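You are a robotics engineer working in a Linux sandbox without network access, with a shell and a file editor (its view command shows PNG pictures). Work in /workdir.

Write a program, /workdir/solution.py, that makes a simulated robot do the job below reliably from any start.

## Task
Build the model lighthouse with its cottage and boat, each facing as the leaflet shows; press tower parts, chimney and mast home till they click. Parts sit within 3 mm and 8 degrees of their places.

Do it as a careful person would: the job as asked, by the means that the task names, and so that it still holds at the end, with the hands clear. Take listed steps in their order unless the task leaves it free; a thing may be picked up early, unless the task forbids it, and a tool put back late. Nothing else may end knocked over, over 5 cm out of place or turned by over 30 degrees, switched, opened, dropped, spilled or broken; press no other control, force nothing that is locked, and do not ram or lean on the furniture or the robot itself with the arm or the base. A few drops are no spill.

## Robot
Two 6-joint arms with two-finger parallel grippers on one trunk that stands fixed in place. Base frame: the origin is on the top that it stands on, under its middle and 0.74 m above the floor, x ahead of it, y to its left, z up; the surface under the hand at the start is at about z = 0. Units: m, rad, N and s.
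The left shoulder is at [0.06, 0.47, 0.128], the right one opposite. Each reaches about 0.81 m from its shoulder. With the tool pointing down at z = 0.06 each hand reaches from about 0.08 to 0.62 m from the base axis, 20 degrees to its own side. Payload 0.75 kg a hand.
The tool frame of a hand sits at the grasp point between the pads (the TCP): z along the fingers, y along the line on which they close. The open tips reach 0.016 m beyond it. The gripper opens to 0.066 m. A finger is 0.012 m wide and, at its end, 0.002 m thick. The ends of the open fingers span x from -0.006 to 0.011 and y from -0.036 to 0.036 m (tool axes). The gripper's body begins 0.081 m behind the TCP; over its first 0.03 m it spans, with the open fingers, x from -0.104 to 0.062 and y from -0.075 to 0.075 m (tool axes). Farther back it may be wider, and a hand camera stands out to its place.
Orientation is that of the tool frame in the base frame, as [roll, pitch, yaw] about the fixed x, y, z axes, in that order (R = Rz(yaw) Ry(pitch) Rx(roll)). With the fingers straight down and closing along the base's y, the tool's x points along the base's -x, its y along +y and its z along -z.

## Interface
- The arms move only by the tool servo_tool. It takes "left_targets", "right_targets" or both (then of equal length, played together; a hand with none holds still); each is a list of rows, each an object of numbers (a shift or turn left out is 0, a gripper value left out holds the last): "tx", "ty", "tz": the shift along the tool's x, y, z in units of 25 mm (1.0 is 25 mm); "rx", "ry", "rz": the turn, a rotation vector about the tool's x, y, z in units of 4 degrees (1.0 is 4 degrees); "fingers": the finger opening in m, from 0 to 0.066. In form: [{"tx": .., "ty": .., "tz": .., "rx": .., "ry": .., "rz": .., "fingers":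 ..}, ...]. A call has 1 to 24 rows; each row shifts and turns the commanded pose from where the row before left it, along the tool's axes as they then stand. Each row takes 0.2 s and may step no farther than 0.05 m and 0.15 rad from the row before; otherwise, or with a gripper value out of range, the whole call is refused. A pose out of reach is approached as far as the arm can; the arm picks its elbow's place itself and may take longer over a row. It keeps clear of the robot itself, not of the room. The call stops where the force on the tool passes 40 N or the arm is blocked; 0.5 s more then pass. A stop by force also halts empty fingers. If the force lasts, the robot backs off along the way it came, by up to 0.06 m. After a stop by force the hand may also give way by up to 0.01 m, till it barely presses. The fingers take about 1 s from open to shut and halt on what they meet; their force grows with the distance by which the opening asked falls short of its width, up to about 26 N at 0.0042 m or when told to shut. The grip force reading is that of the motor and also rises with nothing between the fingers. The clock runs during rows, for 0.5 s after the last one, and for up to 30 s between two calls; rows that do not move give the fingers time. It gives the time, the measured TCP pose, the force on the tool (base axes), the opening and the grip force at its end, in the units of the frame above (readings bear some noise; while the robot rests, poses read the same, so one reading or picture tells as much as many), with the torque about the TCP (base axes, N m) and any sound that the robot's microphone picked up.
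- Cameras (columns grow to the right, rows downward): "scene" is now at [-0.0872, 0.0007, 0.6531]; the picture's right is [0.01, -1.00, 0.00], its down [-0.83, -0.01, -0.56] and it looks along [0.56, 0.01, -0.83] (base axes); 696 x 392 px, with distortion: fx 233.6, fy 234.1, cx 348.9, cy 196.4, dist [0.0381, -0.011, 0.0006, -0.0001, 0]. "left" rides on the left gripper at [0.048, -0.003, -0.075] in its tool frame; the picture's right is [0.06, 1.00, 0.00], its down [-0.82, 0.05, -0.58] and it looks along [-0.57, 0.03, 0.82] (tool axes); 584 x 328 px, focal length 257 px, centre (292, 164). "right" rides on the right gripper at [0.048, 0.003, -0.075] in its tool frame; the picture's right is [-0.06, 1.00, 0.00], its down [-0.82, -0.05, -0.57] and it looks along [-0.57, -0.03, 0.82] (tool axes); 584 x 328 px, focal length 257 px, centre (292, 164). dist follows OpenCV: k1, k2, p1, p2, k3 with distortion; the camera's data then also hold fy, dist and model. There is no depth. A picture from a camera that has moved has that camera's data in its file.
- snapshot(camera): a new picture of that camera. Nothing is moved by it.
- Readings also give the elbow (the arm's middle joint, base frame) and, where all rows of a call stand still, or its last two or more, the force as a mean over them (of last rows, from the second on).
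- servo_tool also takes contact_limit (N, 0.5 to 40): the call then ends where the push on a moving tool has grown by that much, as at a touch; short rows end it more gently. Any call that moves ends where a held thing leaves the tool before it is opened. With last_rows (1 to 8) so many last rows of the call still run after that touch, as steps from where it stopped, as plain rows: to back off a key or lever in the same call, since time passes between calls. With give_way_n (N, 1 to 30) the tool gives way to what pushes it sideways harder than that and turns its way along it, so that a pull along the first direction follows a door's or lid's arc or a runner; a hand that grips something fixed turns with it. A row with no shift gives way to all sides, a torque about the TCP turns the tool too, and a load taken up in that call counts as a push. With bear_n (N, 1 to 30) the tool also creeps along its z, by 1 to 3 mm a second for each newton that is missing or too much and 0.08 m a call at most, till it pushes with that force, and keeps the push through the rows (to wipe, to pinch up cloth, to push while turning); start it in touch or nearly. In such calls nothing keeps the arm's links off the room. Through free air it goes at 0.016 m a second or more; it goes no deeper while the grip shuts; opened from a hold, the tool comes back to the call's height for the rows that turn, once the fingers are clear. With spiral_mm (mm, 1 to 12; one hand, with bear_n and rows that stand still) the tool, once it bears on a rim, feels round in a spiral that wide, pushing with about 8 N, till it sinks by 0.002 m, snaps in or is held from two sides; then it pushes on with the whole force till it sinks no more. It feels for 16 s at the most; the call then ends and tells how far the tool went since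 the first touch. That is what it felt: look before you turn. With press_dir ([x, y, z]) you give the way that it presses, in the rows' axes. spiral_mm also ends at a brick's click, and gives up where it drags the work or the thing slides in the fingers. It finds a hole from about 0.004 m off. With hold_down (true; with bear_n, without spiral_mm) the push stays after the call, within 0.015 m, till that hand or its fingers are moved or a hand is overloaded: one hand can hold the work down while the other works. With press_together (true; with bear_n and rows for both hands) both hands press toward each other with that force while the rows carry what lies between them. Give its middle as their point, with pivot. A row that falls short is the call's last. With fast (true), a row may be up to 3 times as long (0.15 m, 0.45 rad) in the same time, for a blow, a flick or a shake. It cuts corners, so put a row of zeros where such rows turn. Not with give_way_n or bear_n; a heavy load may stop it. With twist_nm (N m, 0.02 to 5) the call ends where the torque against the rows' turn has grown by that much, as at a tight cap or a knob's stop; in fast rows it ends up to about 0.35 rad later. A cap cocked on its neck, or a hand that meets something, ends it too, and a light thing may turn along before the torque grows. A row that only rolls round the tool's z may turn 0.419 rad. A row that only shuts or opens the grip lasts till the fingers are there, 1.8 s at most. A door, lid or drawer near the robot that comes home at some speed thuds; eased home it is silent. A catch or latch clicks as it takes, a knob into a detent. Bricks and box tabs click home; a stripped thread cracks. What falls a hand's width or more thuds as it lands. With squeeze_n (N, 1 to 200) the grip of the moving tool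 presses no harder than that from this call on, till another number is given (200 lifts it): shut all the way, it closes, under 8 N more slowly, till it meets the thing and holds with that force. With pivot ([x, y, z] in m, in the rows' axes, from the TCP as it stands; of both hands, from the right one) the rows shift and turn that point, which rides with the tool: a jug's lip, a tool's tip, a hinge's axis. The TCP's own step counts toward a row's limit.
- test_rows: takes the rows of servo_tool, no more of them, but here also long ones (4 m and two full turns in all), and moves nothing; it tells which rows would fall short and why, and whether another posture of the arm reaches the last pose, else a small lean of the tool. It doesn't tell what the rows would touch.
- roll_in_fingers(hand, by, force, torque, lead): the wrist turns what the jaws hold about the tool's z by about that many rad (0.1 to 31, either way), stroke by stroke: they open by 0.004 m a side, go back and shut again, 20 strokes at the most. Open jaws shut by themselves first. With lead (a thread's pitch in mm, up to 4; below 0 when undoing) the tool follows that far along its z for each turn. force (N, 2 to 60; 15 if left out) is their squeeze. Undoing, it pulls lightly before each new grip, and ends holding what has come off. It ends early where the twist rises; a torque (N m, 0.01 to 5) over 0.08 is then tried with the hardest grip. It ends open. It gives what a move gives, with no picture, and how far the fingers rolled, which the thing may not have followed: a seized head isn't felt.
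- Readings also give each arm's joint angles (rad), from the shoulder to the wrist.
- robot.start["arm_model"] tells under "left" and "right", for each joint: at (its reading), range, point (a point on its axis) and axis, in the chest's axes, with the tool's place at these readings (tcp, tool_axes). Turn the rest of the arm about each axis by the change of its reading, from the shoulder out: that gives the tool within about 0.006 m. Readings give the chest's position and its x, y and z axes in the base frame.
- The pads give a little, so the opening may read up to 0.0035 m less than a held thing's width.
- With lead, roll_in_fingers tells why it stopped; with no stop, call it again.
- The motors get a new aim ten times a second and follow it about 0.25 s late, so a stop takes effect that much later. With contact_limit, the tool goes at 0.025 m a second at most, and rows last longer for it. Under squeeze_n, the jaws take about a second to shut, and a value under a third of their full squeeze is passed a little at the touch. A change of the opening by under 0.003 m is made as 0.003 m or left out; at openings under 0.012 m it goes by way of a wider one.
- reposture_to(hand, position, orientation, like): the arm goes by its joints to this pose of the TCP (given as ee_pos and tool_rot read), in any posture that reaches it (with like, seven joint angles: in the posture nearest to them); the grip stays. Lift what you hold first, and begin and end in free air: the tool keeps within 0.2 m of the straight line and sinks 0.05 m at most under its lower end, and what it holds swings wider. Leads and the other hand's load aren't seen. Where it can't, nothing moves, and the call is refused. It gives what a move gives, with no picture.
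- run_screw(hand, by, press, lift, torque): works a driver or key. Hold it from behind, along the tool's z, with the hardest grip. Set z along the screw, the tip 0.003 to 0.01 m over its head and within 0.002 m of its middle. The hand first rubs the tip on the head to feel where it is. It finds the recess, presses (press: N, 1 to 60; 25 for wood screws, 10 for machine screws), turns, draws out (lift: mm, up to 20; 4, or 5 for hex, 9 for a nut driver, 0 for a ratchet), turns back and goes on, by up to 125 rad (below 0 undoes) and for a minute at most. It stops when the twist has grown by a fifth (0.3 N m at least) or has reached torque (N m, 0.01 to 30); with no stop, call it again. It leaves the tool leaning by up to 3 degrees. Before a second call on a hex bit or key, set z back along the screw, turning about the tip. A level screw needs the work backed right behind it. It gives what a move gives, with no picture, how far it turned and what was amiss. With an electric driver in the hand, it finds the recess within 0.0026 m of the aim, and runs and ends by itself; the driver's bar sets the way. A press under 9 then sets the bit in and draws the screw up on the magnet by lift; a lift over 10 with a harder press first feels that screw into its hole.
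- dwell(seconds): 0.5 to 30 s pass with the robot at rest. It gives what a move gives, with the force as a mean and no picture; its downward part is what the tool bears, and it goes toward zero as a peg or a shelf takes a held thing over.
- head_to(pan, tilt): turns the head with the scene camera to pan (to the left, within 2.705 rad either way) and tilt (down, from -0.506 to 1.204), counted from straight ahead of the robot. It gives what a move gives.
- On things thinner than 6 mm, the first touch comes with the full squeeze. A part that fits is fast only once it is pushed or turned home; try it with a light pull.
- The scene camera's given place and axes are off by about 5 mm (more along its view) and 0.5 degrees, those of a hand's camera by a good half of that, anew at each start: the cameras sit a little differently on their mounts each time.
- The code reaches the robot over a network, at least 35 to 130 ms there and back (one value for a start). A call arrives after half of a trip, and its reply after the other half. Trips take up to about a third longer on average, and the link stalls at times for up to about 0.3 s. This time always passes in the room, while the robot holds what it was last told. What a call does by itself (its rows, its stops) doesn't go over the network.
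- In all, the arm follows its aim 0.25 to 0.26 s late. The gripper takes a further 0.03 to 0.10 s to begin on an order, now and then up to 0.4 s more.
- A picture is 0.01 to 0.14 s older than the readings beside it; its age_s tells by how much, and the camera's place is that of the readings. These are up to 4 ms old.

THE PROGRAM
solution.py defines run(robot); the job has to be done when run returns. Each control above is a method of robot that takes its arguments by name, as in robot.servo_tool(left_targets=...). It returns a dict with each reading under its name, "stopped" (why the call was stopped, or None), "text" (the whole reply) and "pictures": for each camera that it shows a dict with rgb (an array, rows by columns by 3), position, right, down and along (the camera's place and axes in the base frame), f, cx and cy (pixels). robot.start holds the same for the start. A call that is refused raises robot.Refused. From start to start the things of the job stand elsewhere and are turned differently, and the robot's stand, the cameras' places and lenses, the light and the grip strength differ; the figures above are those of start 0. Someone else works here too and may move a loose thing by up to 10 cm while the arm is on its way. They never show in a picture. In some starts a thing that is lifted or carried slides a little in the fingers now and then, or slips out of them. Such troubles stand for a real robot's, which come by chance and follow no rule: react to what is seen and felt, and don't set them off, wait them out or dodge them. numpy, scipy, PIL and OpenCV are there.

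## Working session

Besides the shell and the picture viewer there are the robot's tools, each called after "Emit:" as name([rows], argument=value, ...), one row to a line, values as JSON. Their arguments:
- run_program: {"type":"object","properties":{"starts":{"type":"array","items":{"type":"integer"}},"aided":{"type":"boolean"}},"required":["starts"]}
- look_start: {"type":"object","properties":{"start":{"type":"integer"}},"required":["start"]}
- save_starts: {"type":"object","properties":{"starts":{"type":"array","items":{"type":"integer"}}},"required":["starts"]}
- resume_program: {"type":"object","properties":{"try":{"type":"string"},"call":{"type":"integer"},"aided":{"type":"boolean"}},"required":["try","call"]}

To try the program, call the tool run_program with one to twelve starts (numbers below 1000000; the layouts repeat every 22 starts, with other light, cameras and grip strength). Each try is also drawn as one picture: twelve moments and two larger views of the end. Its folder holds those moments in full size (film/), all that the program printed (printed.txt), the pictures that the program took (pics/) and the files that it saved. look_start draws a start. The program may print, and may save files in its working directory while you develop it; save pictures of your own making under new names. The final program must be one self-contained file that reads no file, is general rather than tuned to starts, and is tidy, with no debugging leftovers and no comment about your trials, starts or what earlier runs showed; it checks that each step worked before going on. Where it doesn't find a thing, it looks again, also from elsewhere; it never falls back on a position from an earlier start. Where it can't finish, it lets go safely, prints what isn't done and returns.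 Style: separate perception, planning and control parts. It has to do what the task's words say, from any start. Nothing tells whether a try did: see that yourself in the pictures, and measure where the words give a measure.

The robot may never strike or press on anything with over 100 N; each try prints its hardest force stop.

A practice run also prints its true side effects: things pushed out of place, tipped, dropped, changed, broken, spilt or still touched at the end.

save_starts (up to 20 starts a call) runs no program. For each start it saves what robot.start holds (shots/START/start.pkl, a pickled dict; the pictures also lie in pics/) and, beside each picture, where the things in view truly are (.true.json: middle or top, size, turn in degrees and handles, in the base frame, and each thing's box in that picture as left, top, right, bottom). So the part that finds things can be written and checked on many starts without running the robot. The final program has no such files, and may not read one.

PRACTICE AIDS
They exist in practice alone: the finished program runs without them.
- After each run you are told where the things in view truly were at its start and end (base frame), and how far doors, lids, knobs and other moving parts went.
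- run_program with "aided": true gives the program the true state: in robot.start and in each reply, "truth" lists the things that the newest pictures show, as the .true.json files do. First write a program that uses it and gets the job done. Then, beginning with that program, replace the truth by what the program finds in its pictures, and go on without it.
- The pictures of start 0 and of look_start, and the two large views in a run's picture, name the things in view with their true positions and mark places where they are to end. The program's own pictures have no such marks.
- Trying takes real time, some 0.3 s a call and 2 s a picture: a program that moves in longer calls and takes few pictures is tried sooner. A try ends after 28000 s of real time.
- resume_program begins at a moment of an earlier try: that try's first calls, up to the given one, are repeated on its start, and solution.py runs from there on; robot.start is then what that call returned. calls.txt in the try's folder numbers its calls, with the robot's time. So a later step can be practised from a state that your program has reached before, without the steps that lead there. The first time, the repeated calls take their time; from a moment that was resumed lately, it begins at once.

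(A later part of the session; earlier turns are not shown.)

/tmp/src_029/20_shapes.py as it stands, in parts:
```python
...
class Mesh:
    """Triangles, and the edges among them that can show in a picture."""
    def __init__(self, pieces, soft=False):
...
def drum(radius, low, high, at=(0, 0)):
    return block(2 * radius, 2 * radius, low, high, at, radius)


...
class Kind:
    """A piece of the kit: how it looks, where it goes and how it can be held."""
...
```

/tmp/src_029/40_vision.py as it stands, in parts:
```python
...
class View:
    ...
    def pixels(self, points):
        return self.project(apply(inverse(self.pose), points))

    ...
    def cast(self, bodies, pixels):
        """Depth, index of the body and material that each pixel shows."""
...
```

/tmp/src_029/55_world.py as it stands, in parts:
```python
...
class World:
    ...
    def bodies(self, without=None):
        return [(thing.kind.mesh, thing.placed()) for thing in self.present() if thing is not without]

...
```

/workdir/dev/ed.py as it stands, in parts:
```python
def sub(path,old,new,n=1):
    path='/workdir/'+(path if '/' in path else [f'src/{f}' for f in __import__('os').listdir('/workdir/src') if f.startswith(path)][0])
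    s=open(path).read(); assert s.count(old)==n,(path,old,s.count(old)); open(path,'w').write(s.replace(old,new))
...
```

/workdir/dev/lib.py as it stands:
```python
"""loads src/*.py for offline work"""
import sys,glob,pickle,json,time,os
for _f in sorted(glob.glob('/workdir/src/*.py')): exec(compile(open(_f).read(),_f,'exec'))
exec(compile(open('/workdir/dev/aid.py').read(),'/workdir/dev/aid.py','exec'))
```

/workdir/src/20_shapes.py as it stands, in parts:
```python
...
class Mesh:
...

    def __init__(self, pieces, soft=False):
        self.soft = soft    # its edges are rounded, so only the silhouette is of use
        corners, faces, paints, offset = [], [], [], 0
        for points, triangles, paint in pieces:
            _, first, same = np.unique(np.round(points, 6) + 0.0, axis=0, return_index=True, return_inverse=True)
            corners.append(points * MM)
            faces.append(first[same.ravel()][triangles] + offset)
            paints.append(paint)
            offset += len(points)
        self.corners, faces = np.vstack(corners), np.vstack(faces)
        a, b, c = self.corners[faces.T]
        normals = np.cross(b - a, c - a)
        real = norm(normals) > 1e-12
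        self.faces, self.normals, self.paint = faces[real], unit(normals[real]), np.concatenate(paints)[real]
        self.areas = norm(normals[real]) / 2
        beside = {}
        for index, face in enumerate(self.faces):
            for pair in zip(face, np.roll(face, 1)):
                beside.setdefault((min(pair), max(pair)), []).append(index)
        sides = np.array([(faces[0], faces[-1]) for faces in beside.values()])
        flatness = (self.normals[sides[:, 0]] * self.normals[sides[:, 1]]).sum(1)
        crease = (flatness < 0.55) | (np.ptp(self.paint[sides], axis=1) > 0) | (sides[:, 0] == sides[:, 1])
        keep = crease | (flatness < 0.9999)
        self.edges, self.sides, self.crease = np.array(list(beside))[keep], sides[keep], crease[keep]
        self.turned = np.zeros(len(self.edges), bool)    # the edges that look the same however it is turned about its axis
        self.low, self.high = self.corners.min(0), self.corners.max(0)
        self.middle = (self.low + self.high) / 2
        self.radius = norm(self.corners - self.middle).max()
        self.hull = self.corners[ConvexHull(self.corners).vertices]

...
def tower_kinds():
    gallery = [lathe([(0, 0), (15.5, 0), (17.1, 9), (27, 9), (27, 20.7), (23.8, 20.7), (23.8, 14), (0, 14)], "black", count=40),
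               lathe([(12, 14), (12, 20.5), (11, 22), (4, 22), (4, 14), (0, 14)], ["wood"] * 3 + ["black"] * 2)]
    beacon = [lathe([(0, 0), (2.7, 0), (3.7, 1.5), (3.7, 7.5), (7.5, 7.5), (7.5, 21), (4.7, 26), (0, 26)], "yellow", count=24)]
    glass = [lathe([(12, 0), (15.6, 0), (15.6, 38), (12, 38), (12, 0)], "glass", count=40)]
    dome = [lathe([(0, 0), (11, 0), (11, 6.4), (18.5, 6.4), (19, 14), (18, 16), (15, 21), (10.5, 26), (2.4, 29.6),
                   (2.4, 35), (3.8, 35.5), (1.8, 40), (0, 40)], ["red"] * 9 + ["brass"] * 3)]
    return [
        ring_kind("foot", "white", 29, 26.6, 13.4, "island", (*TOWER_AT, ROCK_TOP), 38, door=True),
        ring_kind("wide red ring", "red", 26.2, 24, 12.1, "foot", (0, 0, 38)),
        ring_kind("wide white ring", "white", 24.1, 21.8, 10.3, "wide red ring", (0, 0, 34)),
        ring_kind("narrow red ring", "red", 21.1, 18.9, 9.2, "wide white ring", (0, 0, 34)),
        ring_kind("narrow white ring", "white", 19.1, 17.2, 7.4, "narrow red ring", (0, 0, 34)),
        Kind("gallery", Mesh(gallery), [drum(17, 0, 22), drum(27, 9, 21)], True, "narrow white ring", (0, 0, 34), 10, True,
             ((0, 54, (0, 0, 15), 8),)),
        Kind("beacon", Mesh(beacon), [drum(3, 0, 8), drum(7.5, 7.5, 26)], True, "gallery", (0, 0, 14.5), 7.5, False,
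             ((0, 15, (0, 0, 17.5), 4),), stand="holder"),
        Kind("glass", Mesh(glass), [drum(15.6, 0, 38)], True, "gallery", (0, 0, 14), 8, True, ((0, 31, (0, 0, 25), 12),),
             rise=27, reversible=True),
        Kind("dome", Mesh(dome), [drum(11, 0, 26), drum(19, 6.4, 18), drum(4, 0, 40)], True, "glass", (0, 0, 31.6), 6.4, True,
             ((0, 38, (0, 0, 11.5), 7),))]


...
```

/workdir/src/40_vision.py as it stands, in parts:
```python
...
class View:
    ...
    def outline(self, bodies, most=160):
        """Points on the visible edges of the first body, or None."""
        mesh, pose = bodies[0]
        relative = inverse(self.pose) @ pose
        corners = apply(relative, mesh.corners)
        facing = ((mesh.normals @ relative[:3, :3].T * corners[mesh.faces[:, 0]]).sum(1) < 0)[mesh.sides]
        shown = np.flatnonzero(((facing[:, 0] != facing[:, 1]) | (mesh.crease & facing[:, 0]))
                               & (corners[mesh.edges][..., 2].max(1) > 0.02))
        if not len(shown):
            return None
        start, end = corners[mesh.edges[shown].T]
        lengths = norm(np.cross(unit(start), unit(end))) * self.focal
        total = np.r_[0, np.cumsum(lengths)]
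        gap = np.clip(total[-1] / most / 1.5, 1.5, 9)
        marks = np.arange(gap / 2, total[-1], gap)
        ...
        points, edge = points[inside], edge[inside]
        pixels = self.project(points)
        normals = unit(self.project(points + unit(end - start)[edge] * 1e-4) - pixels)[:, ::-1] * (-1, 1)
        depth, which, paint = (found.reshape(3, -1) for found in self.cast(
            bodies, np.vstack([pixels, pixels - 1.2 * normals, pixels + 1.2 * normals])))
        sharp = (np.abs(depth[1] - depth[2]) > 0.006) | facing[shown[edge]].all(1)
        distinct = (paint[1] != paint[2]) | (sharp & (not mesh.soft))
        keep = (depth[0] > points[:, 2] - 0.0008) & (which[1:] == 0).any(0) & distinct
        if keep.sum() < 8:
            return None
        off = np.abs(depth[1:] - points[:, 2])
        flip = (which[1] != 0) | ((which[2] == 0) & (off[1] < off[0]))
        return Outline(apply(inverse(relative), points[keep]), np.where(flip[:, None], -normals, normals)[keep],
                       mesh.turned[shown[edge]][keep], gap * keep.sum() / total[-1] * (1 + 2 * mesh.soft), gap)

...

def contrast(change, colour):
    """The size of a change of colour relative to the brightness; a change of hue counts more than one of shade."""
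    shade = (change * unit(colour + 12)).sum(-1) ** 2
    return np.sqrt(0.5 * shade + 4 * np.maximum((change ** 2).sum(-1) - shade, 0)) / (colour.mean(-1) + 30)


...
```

```bash
cd /workdir && cat dev/ed.py | head -30; PYTHONPATH=dev python3 - <<'E'
from ed import *
sub('20','''[(0, 0), (2.7, 0), (3.7, 1.5), (3.7, 7.5), (7.5, 7.5), (7.5, 21), (4.7, 26), (0, 26)]''','''[(0, 0), (1.6, 0), (3.65, 2.2), (3.65, 8.2), (7.45, 8.2), (7.45, 20.5), (4.9, 25.7), (0, 25.7)]''')
sub('20','''[drum(3, 0, 8), drum(7.5, 7.5, 26)], True, "gallery", (0, 0, 14.5), 7.5, False''','''[drum(3, 0, 8), drum(7.5, 8, 26)], True, "gallery", (0, 0, 14.2), 7.8, False''')
sub('20','''    def __init__(self, pieces, soft=False):
        self.soft = soft    # its edges are rounded, so only the silhouette is of use
''','''    def __init__(self, pieces, soft=False, clear=False):
        self.soft = soft      # its edges are rounded, so only the silhouette is of use
        self.clear = clear    # its far edges show through it
''')
sub('20','Kind("glass", Mesh(glass),','Kind("glass", Mesh(glass, clear=True),')
sub('40','(mesh.crease & facing[:, 0]))','(mesh.crease & (facing[:, 0] | mesh.clear)))')
sub('40','''        if keep.sum() < 8:
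''','''        if mesh.clear:
            keep = self.cast(bodies[1:], pixels)[0] > points[:, 2] - 0.0008
        keep[keep] = ~repeats(pixels[keep], normals[keep], gap)
        if keep.sum() < 8:
''')
sub('40','''def contrast(change, colour):''','''def repeats(pixels, normals, gap):
    """Which points of an outline lie on a stretch of edge that an earlier point stands for."""
    offsets = pixels[:, None] - pixels
    across = np.abs((offsets * normals).sum(-1))
    along = np.abs((offsets * normals[:, ::-1] * (1, -1)).sum(-1))
    return np.tril((across < 1.5) & (along < 0.55 * gap) & (np.abs(normals @ normals.T) > 0.9), -1).any(1)


def contrast(change, colour):''')
E
python3 dev/t42.py beacon | cut -c1-170; python3 dev/t42.py glass 500,513,726,742,760,786,903,937,961 | cut -c1-170
```

```text
def sub(path,old,new,n=1):
    path='/workdir/'+(path if '/' in path else [f'src/{f}' for f in __import__('os').listdir('/workdir/src') if f.startswith(path)][0])
    s=open(path).read(); assert s.count(old)==n,(path,old,s.count(old)); open(path,'w').write(s.replace(old,new))
def between(path,start,end,new):
    path='/workdir/'+(path if '/' in path else [f'src/{f}' for f in __import__('os').listdir('/workdir/src') if f.startswith(path)][0])
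    s=open(path).read(); assert s.count(start)==1,(start,s.count(start)); a=s.index(start); b=len(s) if end is None else s.index(end,a+1); open(path,'w').write(s[:a]+new+s[b:])
1 431 0 true  0 grasp  0 0.85 [-1.1 -0.1  1.9 |   0   0  -0] t 1 0.88 [-1.4 -0.2  2.5 |   0   1  -0] t 1 0.89 [-1.5 -0.2  2.6 |   0   1  -0] t 1
1 434 1 true  2 grasp  2 0.90 [-0.9 -0.2  1.5 |   0   0  -0] t 2 0.93 [-1.3 -0.2  2.0 |   0   1  -0] t 3 0.92 [-1.4 -0.2  2.2 |   0   1  -0] t 3
1 439 2 true  2 grasp  2 0.88 [-0.5 -0.0  0.7 |   0   1  -0] t 3 0.88 [-0.6 -0.0  1.0 |   0   1  -0] t 3 0.88 [-0.7 -0.1  1.2 |   0   1  -0] t 4
1 443 3 true  1 grasp  1 0.87 [-0.5 -0.1  0.7 |   0   0  -0] t 2 0.86 [-0.7 -0.2  1.0 |   0   0  -0] t 2 0.84 [-0.7 -0.2  1.0 |   0   0  -0] t 2
2 431 0 true  1 grasp  0 0.78 [ 0.0  0.1  1.3 |  -0  -1   0] t 1 0.78 [-0.0  0.1  1.5 |  -0  -1   0] t 1 0.78 [-0.1  0.1  1.5 |  -0  -1   0] t 1
2 434 1 true  2 grasp  2 0.79 [-0.2  0.0  1.6 |  -0   0   0] t 2 0.80 [-0.5  0.0  2.2 |  -0   1   0] t 3 0.80 [-0.7 -0.0  2.7 |  -0   1   0] t 3
2 439 2 true  2 grasp  2 0.73 [ 0.4  0.0  0.5 |  -0  -0   0] t 2 0.74 [ 0.4  0.1  0.7 |  -1   0   0] t 2 0.74 [ 0.4  0.2  0.8 |  -1   1   0] t 3
2 443 3 true  2 grasp  3 0.75 [ 0.1  0.1  1.0 |  -0   0   0] t 3 0.76 [-0.2  0.0  1.8 |  -0   2   0] t 4 0.75 [-0.2  0.1  1.9 |  -0   2   0] t 4
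3 605 0 true  1 grasp  1 0.82 [-1.3  0.0  3.1 |   0  -0  -0] t 1 0.87 [-2.0 -0.0  4.6 |   0   1  -0] t 1 0.87 [-2.2 -0.1  5.0 |   0   1  -0] t 2
3 608 1 true  3 grasp  3 0.81 [-0.7  0.2  0.9 |   0  -1  -0] t 2 0.83 [-0.6  0.1  0.7 |   0  -3  -0] t 1 0.84 [-0.5  0.2  0.6 |   0  -3  -0] t 1
3 613 2 true  2 grasp  2 0.65 [ 0.7  0.3 -0.8 |   0  -0  -0] t 2 0.74 [-0.1  0.1  1.9 |  -0   3   0] t 5 0.71 [ 0.4  0.1 -1.3 |  -1  12   1] t15
3 617 3 true  9 grasp 10 0.72 [ 0.1  0.4 -0.4 |   0  -2  -0] t11 0.83 [ 0.8  0.4 -1.9 |  -0  -5   0] t14 0.85 [ 0.9  0.4 -2.3 |  -0  -5   0] t15
3 653 4 true  1 grasp  1 0.72 [ 0.1  0.2  0.3 |   0   0  -0] t 1 0.79 [-0.5  0.2  2.2 |  -0   2   0] t 3 0.80 [-0.8  0.2  2.7 |  -0   3   0] t 3
3 657 5 true  8 grasp  8 0.70 [-0.4  0.4  1.1 |   0  -0  -0] t 9 0.75 [ 0.5  0.3 -1.6 |  -0  -4   0] t13 0.78 [ 0.8  0.3 -2.6 |  -1  -5   0] t14
3 689 6 true  7 grasp  6 0.74 [ 0.2  0.2  0.5 |  -0   1   0] t 7 0.77 [ 0.1  0.2  0.9 |  -0   3   0] t 9 0.77 [ 0.0  0.2  1.2 |  -1   3   0] t10
3 693 7 true  1 grasp  1 0.72 [ 0.5  0.2 -1.1 |   0  -1  -0] t 2 0.80 [ 0.8  0.2 -2.1 |  -0  -4   0] t 4 0.81 [ 0.9  0.2 -2.3 |  -0  -4   0] t 4
5 557 0 true  1 grasp  1 0.83 [-0.2 -0.1  0.6 |  -1  -1   0] t 1 0.85 [-0.2 -0.1  0.4 |  -1  -2   0] t 2 0.85 [-0.2 -0.0  0.4 |  -1  -2   0] t 2
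5 560 1 true  3 grasp  3 0.47 [ 1.0  0.2 -0.4 |   0   0  -0] t 3 0.81 [-0.7  0.1  5.5 |  -0   1   0] t 4 0.81 [-1.0  0.0  6.1 |  -0   2   0] t 4
5 565 2 true  3 grasp  3 0.28 [ 0.9 -0.0 -0.5 |  -0   0   0] t 3 0.72 [ 1.3  0.1  2.5 |  -0   4   0] t 7 0.70 [ 1.2  0.1  2.7 |  -0   4   0] t 7
5 569 3 true  3 grasp  3 0.60 [ 1.2  0.0  0.7 |  -0  -2   0] t 1 0.69 [ 1.4  0.0  2.3 |   0   4  -0] t 7 0.70 [ 1.3  0.0  2.6 |   0   4  -0] t 7
1 497 0 true  1 grasp  1 0.36 [ 0.4 -0.0 -0.9 |  -0   0   0] t 1 0.36 [ 0.4 -0.0 -0.9 |  -0   0   0] t 1 0.36 [ 0.4 -0.0 -0.9 |  -0   0   0] t 1
1 500 1 true  0 grasp  0 0.30 [ 0.4  0.0 -1.0 |  -0  -0   0] t 1 0.25 [ 2.0 -1.0 -5.6 |  -1   9   1] t 9 0.22 [ 1.8 -0.2 -6.4 |  -5   7   4] t10
1 505 2 true  8 grasp  8 0.50 [ 0.3  0.1 -0.8 |  -0  -0   0] t 8 0.50 [ 0.4  0.1 -0.8 |  -0  -0   0] t 8 0.50 [ 0.4  0.1 -0.9 |  -0  -0   0] t 8
1 513 3 true  8 grasp  9 0.56 [ 0.5 -0.0 -1.1 |  -0  -0   0] t 9 0.56 [ 0.5 -0.0 -1.1 |  -0  -0   0] t 9 0.56 [ 0.5 -0.0 -1.1 |  -0  -0   0] t 9
1 530 4 true  7 grasp  9 0.51 [ 0.2  0.1 -0.6 |  -0   1   0] t 8 0.51 [ 0.3  0.1 -0.7 |  -0   1   0] t 8 0.50 [ 0.3  0.1 -0.7 |  -0   1   0] t 8
1 538 5 true 15 grasp 16 0.56 [ 0.4 -0.0 -0.9 |  -0   1   0] t15 0.56 [ 0.5 -0.0 -0.9 |  -0   1   0] t15 0.56 [ 0.5 -0.0 -0.9 |  -0   1   0] t15
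1 555 6 true  6 grasp  9 0.45 [ 0.2  0.1 -0.9 |  -0   3   0] t 6 0.31 [ 0.4 -0.1 -2.9 |   0   9  -0] t 4 0.35 [ 0.1  0.2 -2.2 |  -0   7   0] t 3
1 563 7 true  6 grasp  9 0.53 [ 0.5  0.0 -1.0 |  -0   3   0] t 6 0.49 [ 0.5 -0.0 -1.1 |  -0   3   0] t 6 0.35 [ 1.2  2.4 -3.3 |  -3   8   3] t 2
1 583 8 true  3 grasp  9 0.39 [-0.3  0.0 -0.7 |  -1   6   0] t 3 0.40 [-0.5  0.1 -1.0 |  -0   8   0] t 2 0.34 [-0.4  0.1 -1.6 |  -0   8   0] t 2
1 591 9 true  3 grasp  9 0.45 [-0.0  0.1 -1.2 |  -0   6   0] t 3 0.48 [ 0.2  0.0 -2.0 |  -0   8   0] t 2 0.40 [ 0.3  0.1 -2.5 |  -0   9   0] t 1
1 619 10 true  2 grasp  9 0.37 [-0.1 -0.0 -1.1 |  -0   6   0] t 3 0.39 [ 0.0 -0.0 -1.3 |  -1   7   1] t 2 0.31 [ 0.2  0.0 -2.1 |  -0   8   0] t 1
1 670 0 true  0 grasp  0 0.40 [ 0.7 -0.1  0.2 |  -0  -0   0] t 0 0.42 [ 0.7 -0.1  0.2 |  -0  -0   0] t 0 0.40 [ 0.7 -0.1  0.2 |  -0  -0   0] t 0
1 673 1 true  0 grasp  0 0.43 [ 0.6  0.0  0.2 |  -0  -0   0] t 0 0.43 [ 0.6  0.0  0.2 |  -0  -0   0] t 0 0.43 [ 0.6  0.0  0.2 |  -0  -0   0] t 0
1 678 2 true  0 grasp  0 0.42 [ 0.6  0.0  0.1 |  -0  -0   0] t 0 0.42 [ 0.6  0.0  0.1 |  -0  -0   0] t 0 0.42 [ 0.6  0.0  0.0 |  -0  -0   0] t 0
1 686 3 true  0 grasp  0 0.48 [ 0.8 -0.0 -0.2 |  -0  -0   0] t 0 0.48 [ 0.8 -0.0 -0.2 |  -0  -0   0] t 0 0.54 [ 0.8 -0.0 -0.2 |  -0  -0   0] t 0
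2 479 0 true  0 grasp  0 0.40 [ 0.3 -0.2 -0.8 |  -0  -0   0] t 0 0.41 [ 0.4 -0.2 -0.8 |  -0  -0   0] t 0 0.41 [ 0.4 -0.2 -0.8 |  -0  -0   0] t 0
2 482 1 true  1 grasp  1 0.36 [ 0.6  0.1 -1.2 |   0  -0  -0] t 1 0.36 [ 0.6  0.1 -1.2 |   0  -0  -0] t 1 0.36 [ 0.6  0.1 -1.2 |   0  -0  -0] t 1
2 487 2 true  0 grasp  0 0.38 [ 0.6  0.0 -1.2 |   0  -0  -0] t 1 0.38 [ 0.7  0.0 -1.3 |   0  -0  -0] t 0 0.38 [ 0.7  0.0 -1.3 |   0  -0  -0] t 1
2 495 3 true  1 grasp  0 0.46 [ 0.8 -0.0 -1.4 |   0  -0  -0] t 0 0.47 [ 0.8  0.0 -1.4 |   0  -0  -0] t 0 0.47 [ 0.8  0.0 -1.4 |   0  -0  -0] t 0
3 726 0 true  0 grasp  1 0.25 [ 0.2  0.0 -0.3 |  -0  -0   0] t 0 0.25 [ 0.2 -0.0 -0.3 |  -0  -0   0] t 0 0.25 [ 0.2 -0.0 -0.4 |  -0  -0   0] t 0
3 729 1 true 12 grasp 13 0.26 [ 0.4  0.3 -0.9 |   0  -1  -0] t14 0.26 [ 0.4  0.3 -0.9 |   0  -1  -0] t14 0.26 [ 0.4  0.3 -0.9 |   0  -1  -0] t14
3 734 2 true 14 grasp 14 0.29 [ 0.5  0.3 -1.2 |   0  -1  -0] t15 0.29 [ 0.5  0.3 -1.3 |   0  -1  -0] t15 0.29 [ 0.5  0.3 -1.3 |   0  -1  -0] t15
3 742 3 true 15 grasp 15 0.33 [ 0.6  0.2 -1.1 |   0  -0  -0] t16 0.33 [ 0.7  0.2 -1.2 |   0  -1  -0] t16 0.33 [ 0.7  0.2 -1.2 |  -0  -1   0] t16
3 760 4 true 26 grasp 15 0.23 [-0.2  0.2 -1.1 |   0  -3  -0] t17 0.30 [ 0.1  0.1 -0.7 |  -1  -8   1] t23 0.30 [ 0.1  0.1 -0.7 |  -1  -8   1] t23
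3 768 5 true 26 grasp 15 0.24 [-0.4  0.1 -1.1 |   0  -2  -0] t17 0.32 [ 1.0  0.3 -1.3 |   0 -12  -0] t27 0.25 [-1.5  0.1 -5.5 |   3  14  -2] t 3
3 786 6 true 20 grasp 14 0.26 [-0.2 -0.0 -1.8 |  -0  -3   0] t17 0.30 [-0.0  0.1 -1.3 |  -0  -7   0] t21 0.21 [-1.1  0.1 -6.3 |   3  13  -2] t 2
3 794 7 true 21 grasp 15 0.35 [-0.4  0.1 -1.4 |  -0  -3   0] t18 0.35 [ 0.0  0.3 -1.4 |   0  -7  -0] t22 0.24 [-2.3 -0.1 -4.6 |   1  13  -0] t 2
3 810 8 true 20 grasp 14 0.26 [-0.4  0.0 -1.7 |  -0  -3   0] t17 0.29 [-0.2  0.3 -1.3 |   0  -7  -0] t20 0.22 [-2.1 -0.2 -5.3 |   1  13  -1] t 2
3 818 9 true 21 grasp 15 0.29 [-0.5  0.1 -1.3 |  -0  -3   0] t18 0.30 [-0.1  0.2 -1.3 |   0  -7  -0] t22 0.24 [-0.8  0.4 -6.4 |   5  13  -3] t 6
3 844 10 true 20 grasp 14 0.21 [-0.8  0.3 -1.2 |   0  -3  -0] t17 0.25 [-0.4  0.1 -1.1 |  -1  -6   0] t20 0.23 [ 0.1  0.5 -1.2 |   1 -10  -1] t24
3 895 0 true  1 grasp  1 0.31 [-0.5  0.0 -0.2 |   0  -1  -0] t 1 0.31 [-0.5  0.1 -0.2 |   0  -1  -0] t 1 0.31 [-0.5  0.1 -0.2 |   0  -1  -0] t 1
3 898 1 true  1 grasp  1 0.29 [-0.4 -0.0 -0.3 |   0  -1  -0] t 0 0.29 [-0.5 -0.0 -0.3 |   0  -1  -0] t 0 0.29 [-0.5 -0.0 -0.3 |   0  -1  -0] t 0
3 903 2 true  1 grasp  1 0.30 [-0.2 -0.1 -0.5 |   0  -1  -0] t 0 0.30 [-0.1 -0.1 -0.6 |   0  -1  -0] t 0 0.30 [-0.1 -0.1 -0.6 |   1  -1  -0] t 0
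3 911 3 true  1 grasp  1 0.34 [-0.1 -0.1 -0.6 |   0  -1  -0] t 1 0.34 [-0.1 -0.1 -0.7 |   0  -1  -0] t 1 0.34 [-0.1 -0.1 -0.7 |   0  -1  -0] t 1
3 937 4 true 25 grasp  1 0.14 [ 0.4 -0.4 -0.6 |   1  -0  -1] t 1 0.17 [-2.3 -1.3 -5.9 |   0  13  -0] t14 0.27 [-9.6  0.2 -12.5 |   6   8  -5] t12
3 945 5 true 41 grasp 15 0.19 [ 0.1 -1.0 -0.6 |  -1   0   1] t14 0.28 [-1.3  2.6 -4.7 |  -0  13   0] t 2 0.26 [-1.5  1.2 -6.2 |  -3  15   2] t 3
3 961 6 true 40 grasp 14 0.16 [-0.1 -0.3 -0.2 |  -0   0   0] t13 0.25 [-1.7  0.1 -2.2 |   0 -11   0] t24 0.24 [-2.6  1.7 -6.2 |  -3  13   2] t 3
3 969 7 true 41 grasp 14 0.22 [-0.2  1.7 -0.6 |   1  -0  -1] t15 0.31 [-3.0  2.0 -5.2 |  -1  13   1] t 2 0.31 [ 8.0  1.6 21.7 |   2 -37  -1] t52
3 985 8 true 40 grasp 15 0.19 [-2.1 -0.5 -1.8 |  -0   0   0] t14 0.26 [-1.5 -0.4 -2.3 |  -2 -12   1] t27 0.27 [-9.4 -0.6 -12.7 |   0  16  -0] t 5
3 993 9 true 47 grasp 21 0.25 [ 0.0  0.4 -1.0 |   0   1  -0] t20 0.30 [-4.9  0.2 -6.3 |  -0  12   0] t11 0.30 [-5.9  0.9 -5.5 |   1  12  -1] t10
3 1018 10 true 38 grasp 56 0.11 [-0.1  0.1 -0.5 |  -0   0   0] t56 0.23 [-1.1  0.0  0.5 |  -0 -20   0] t41 0.25 [-0.9  0.1  0.4 |   0 -21   0] t41
```

```bash
cd /workdir && ls && wc -l src/*.py && ls dev | head -100 && ls runs | tail -20
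```

```text
build.py
dev
pics
runs
shots
solution.py
src
start0
tab.py
up.py
    31 src/00_head.py
    74 src/10_frames.py
   324 src/20_shapes.py
    67 src/30_kin.py
   319 src/40_vision.py
   156 src/50_belief.py
   244 src/55_world.py
   185 src/58_search.py
   171 src/60_room.py
   294 src/64_holds.py
   158 src/70_arm.py
   247 src/80_scout.py
   281 src/85_hands.py
   135 src/90_job.py
  2686 total
__pycache__
aid.py
ba.py
cams.pkl
ed.py
ex.py
fix0.pkl
fix1.pkl
fix10.pkl
fix11.pkl
fix2.pkl
fix3.pkl
fix4.pkl
fix5.pkl
fix6.pkl
fix7.pkl
fix8.pkl
fix9.pkl
lib.py
lint.py
objs.pkl
pal.py
par.json
par.sh
plot.py
rect.py
replay.py
rp.py
shapes.py
sm.py
t1.py
t10.py
t11.py
t12.py
t13.py
t14.py
t15.py
t16.py
t17.py
t18.py
t19.py
t2.py
t20.py
t21.py
t22.py
t23.py
t24.py
t25.py
t26.py
t27.py
t28.py
t29.py
t3.py
t30.py
t31.py
t32.py
t33.py
t34.py
t35.py
t36.py
t37.py
t38.py
t39.py
t4.py
t40.py
t41.py
t42.py
t43.py
t44.py
t5.py
t6.py
t7.py
t8.py
t8b.py
t9.py
tk.py
x1.py
x2.py
x3.py
x4.py
x5.py
x6.py
x7.py
x8.py
x9.py
x_common.py
x_spy.py
x_trace.py
017_start9
018_start0
019_start0
020_start0
021_start0
022_start0
023_start0
023_start1
023_start2
024_start1
024_start2
025_start2
026_start2
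027_start2
028_start2
029_start1
029_start2
029_start3
029_start5
030_start3
```

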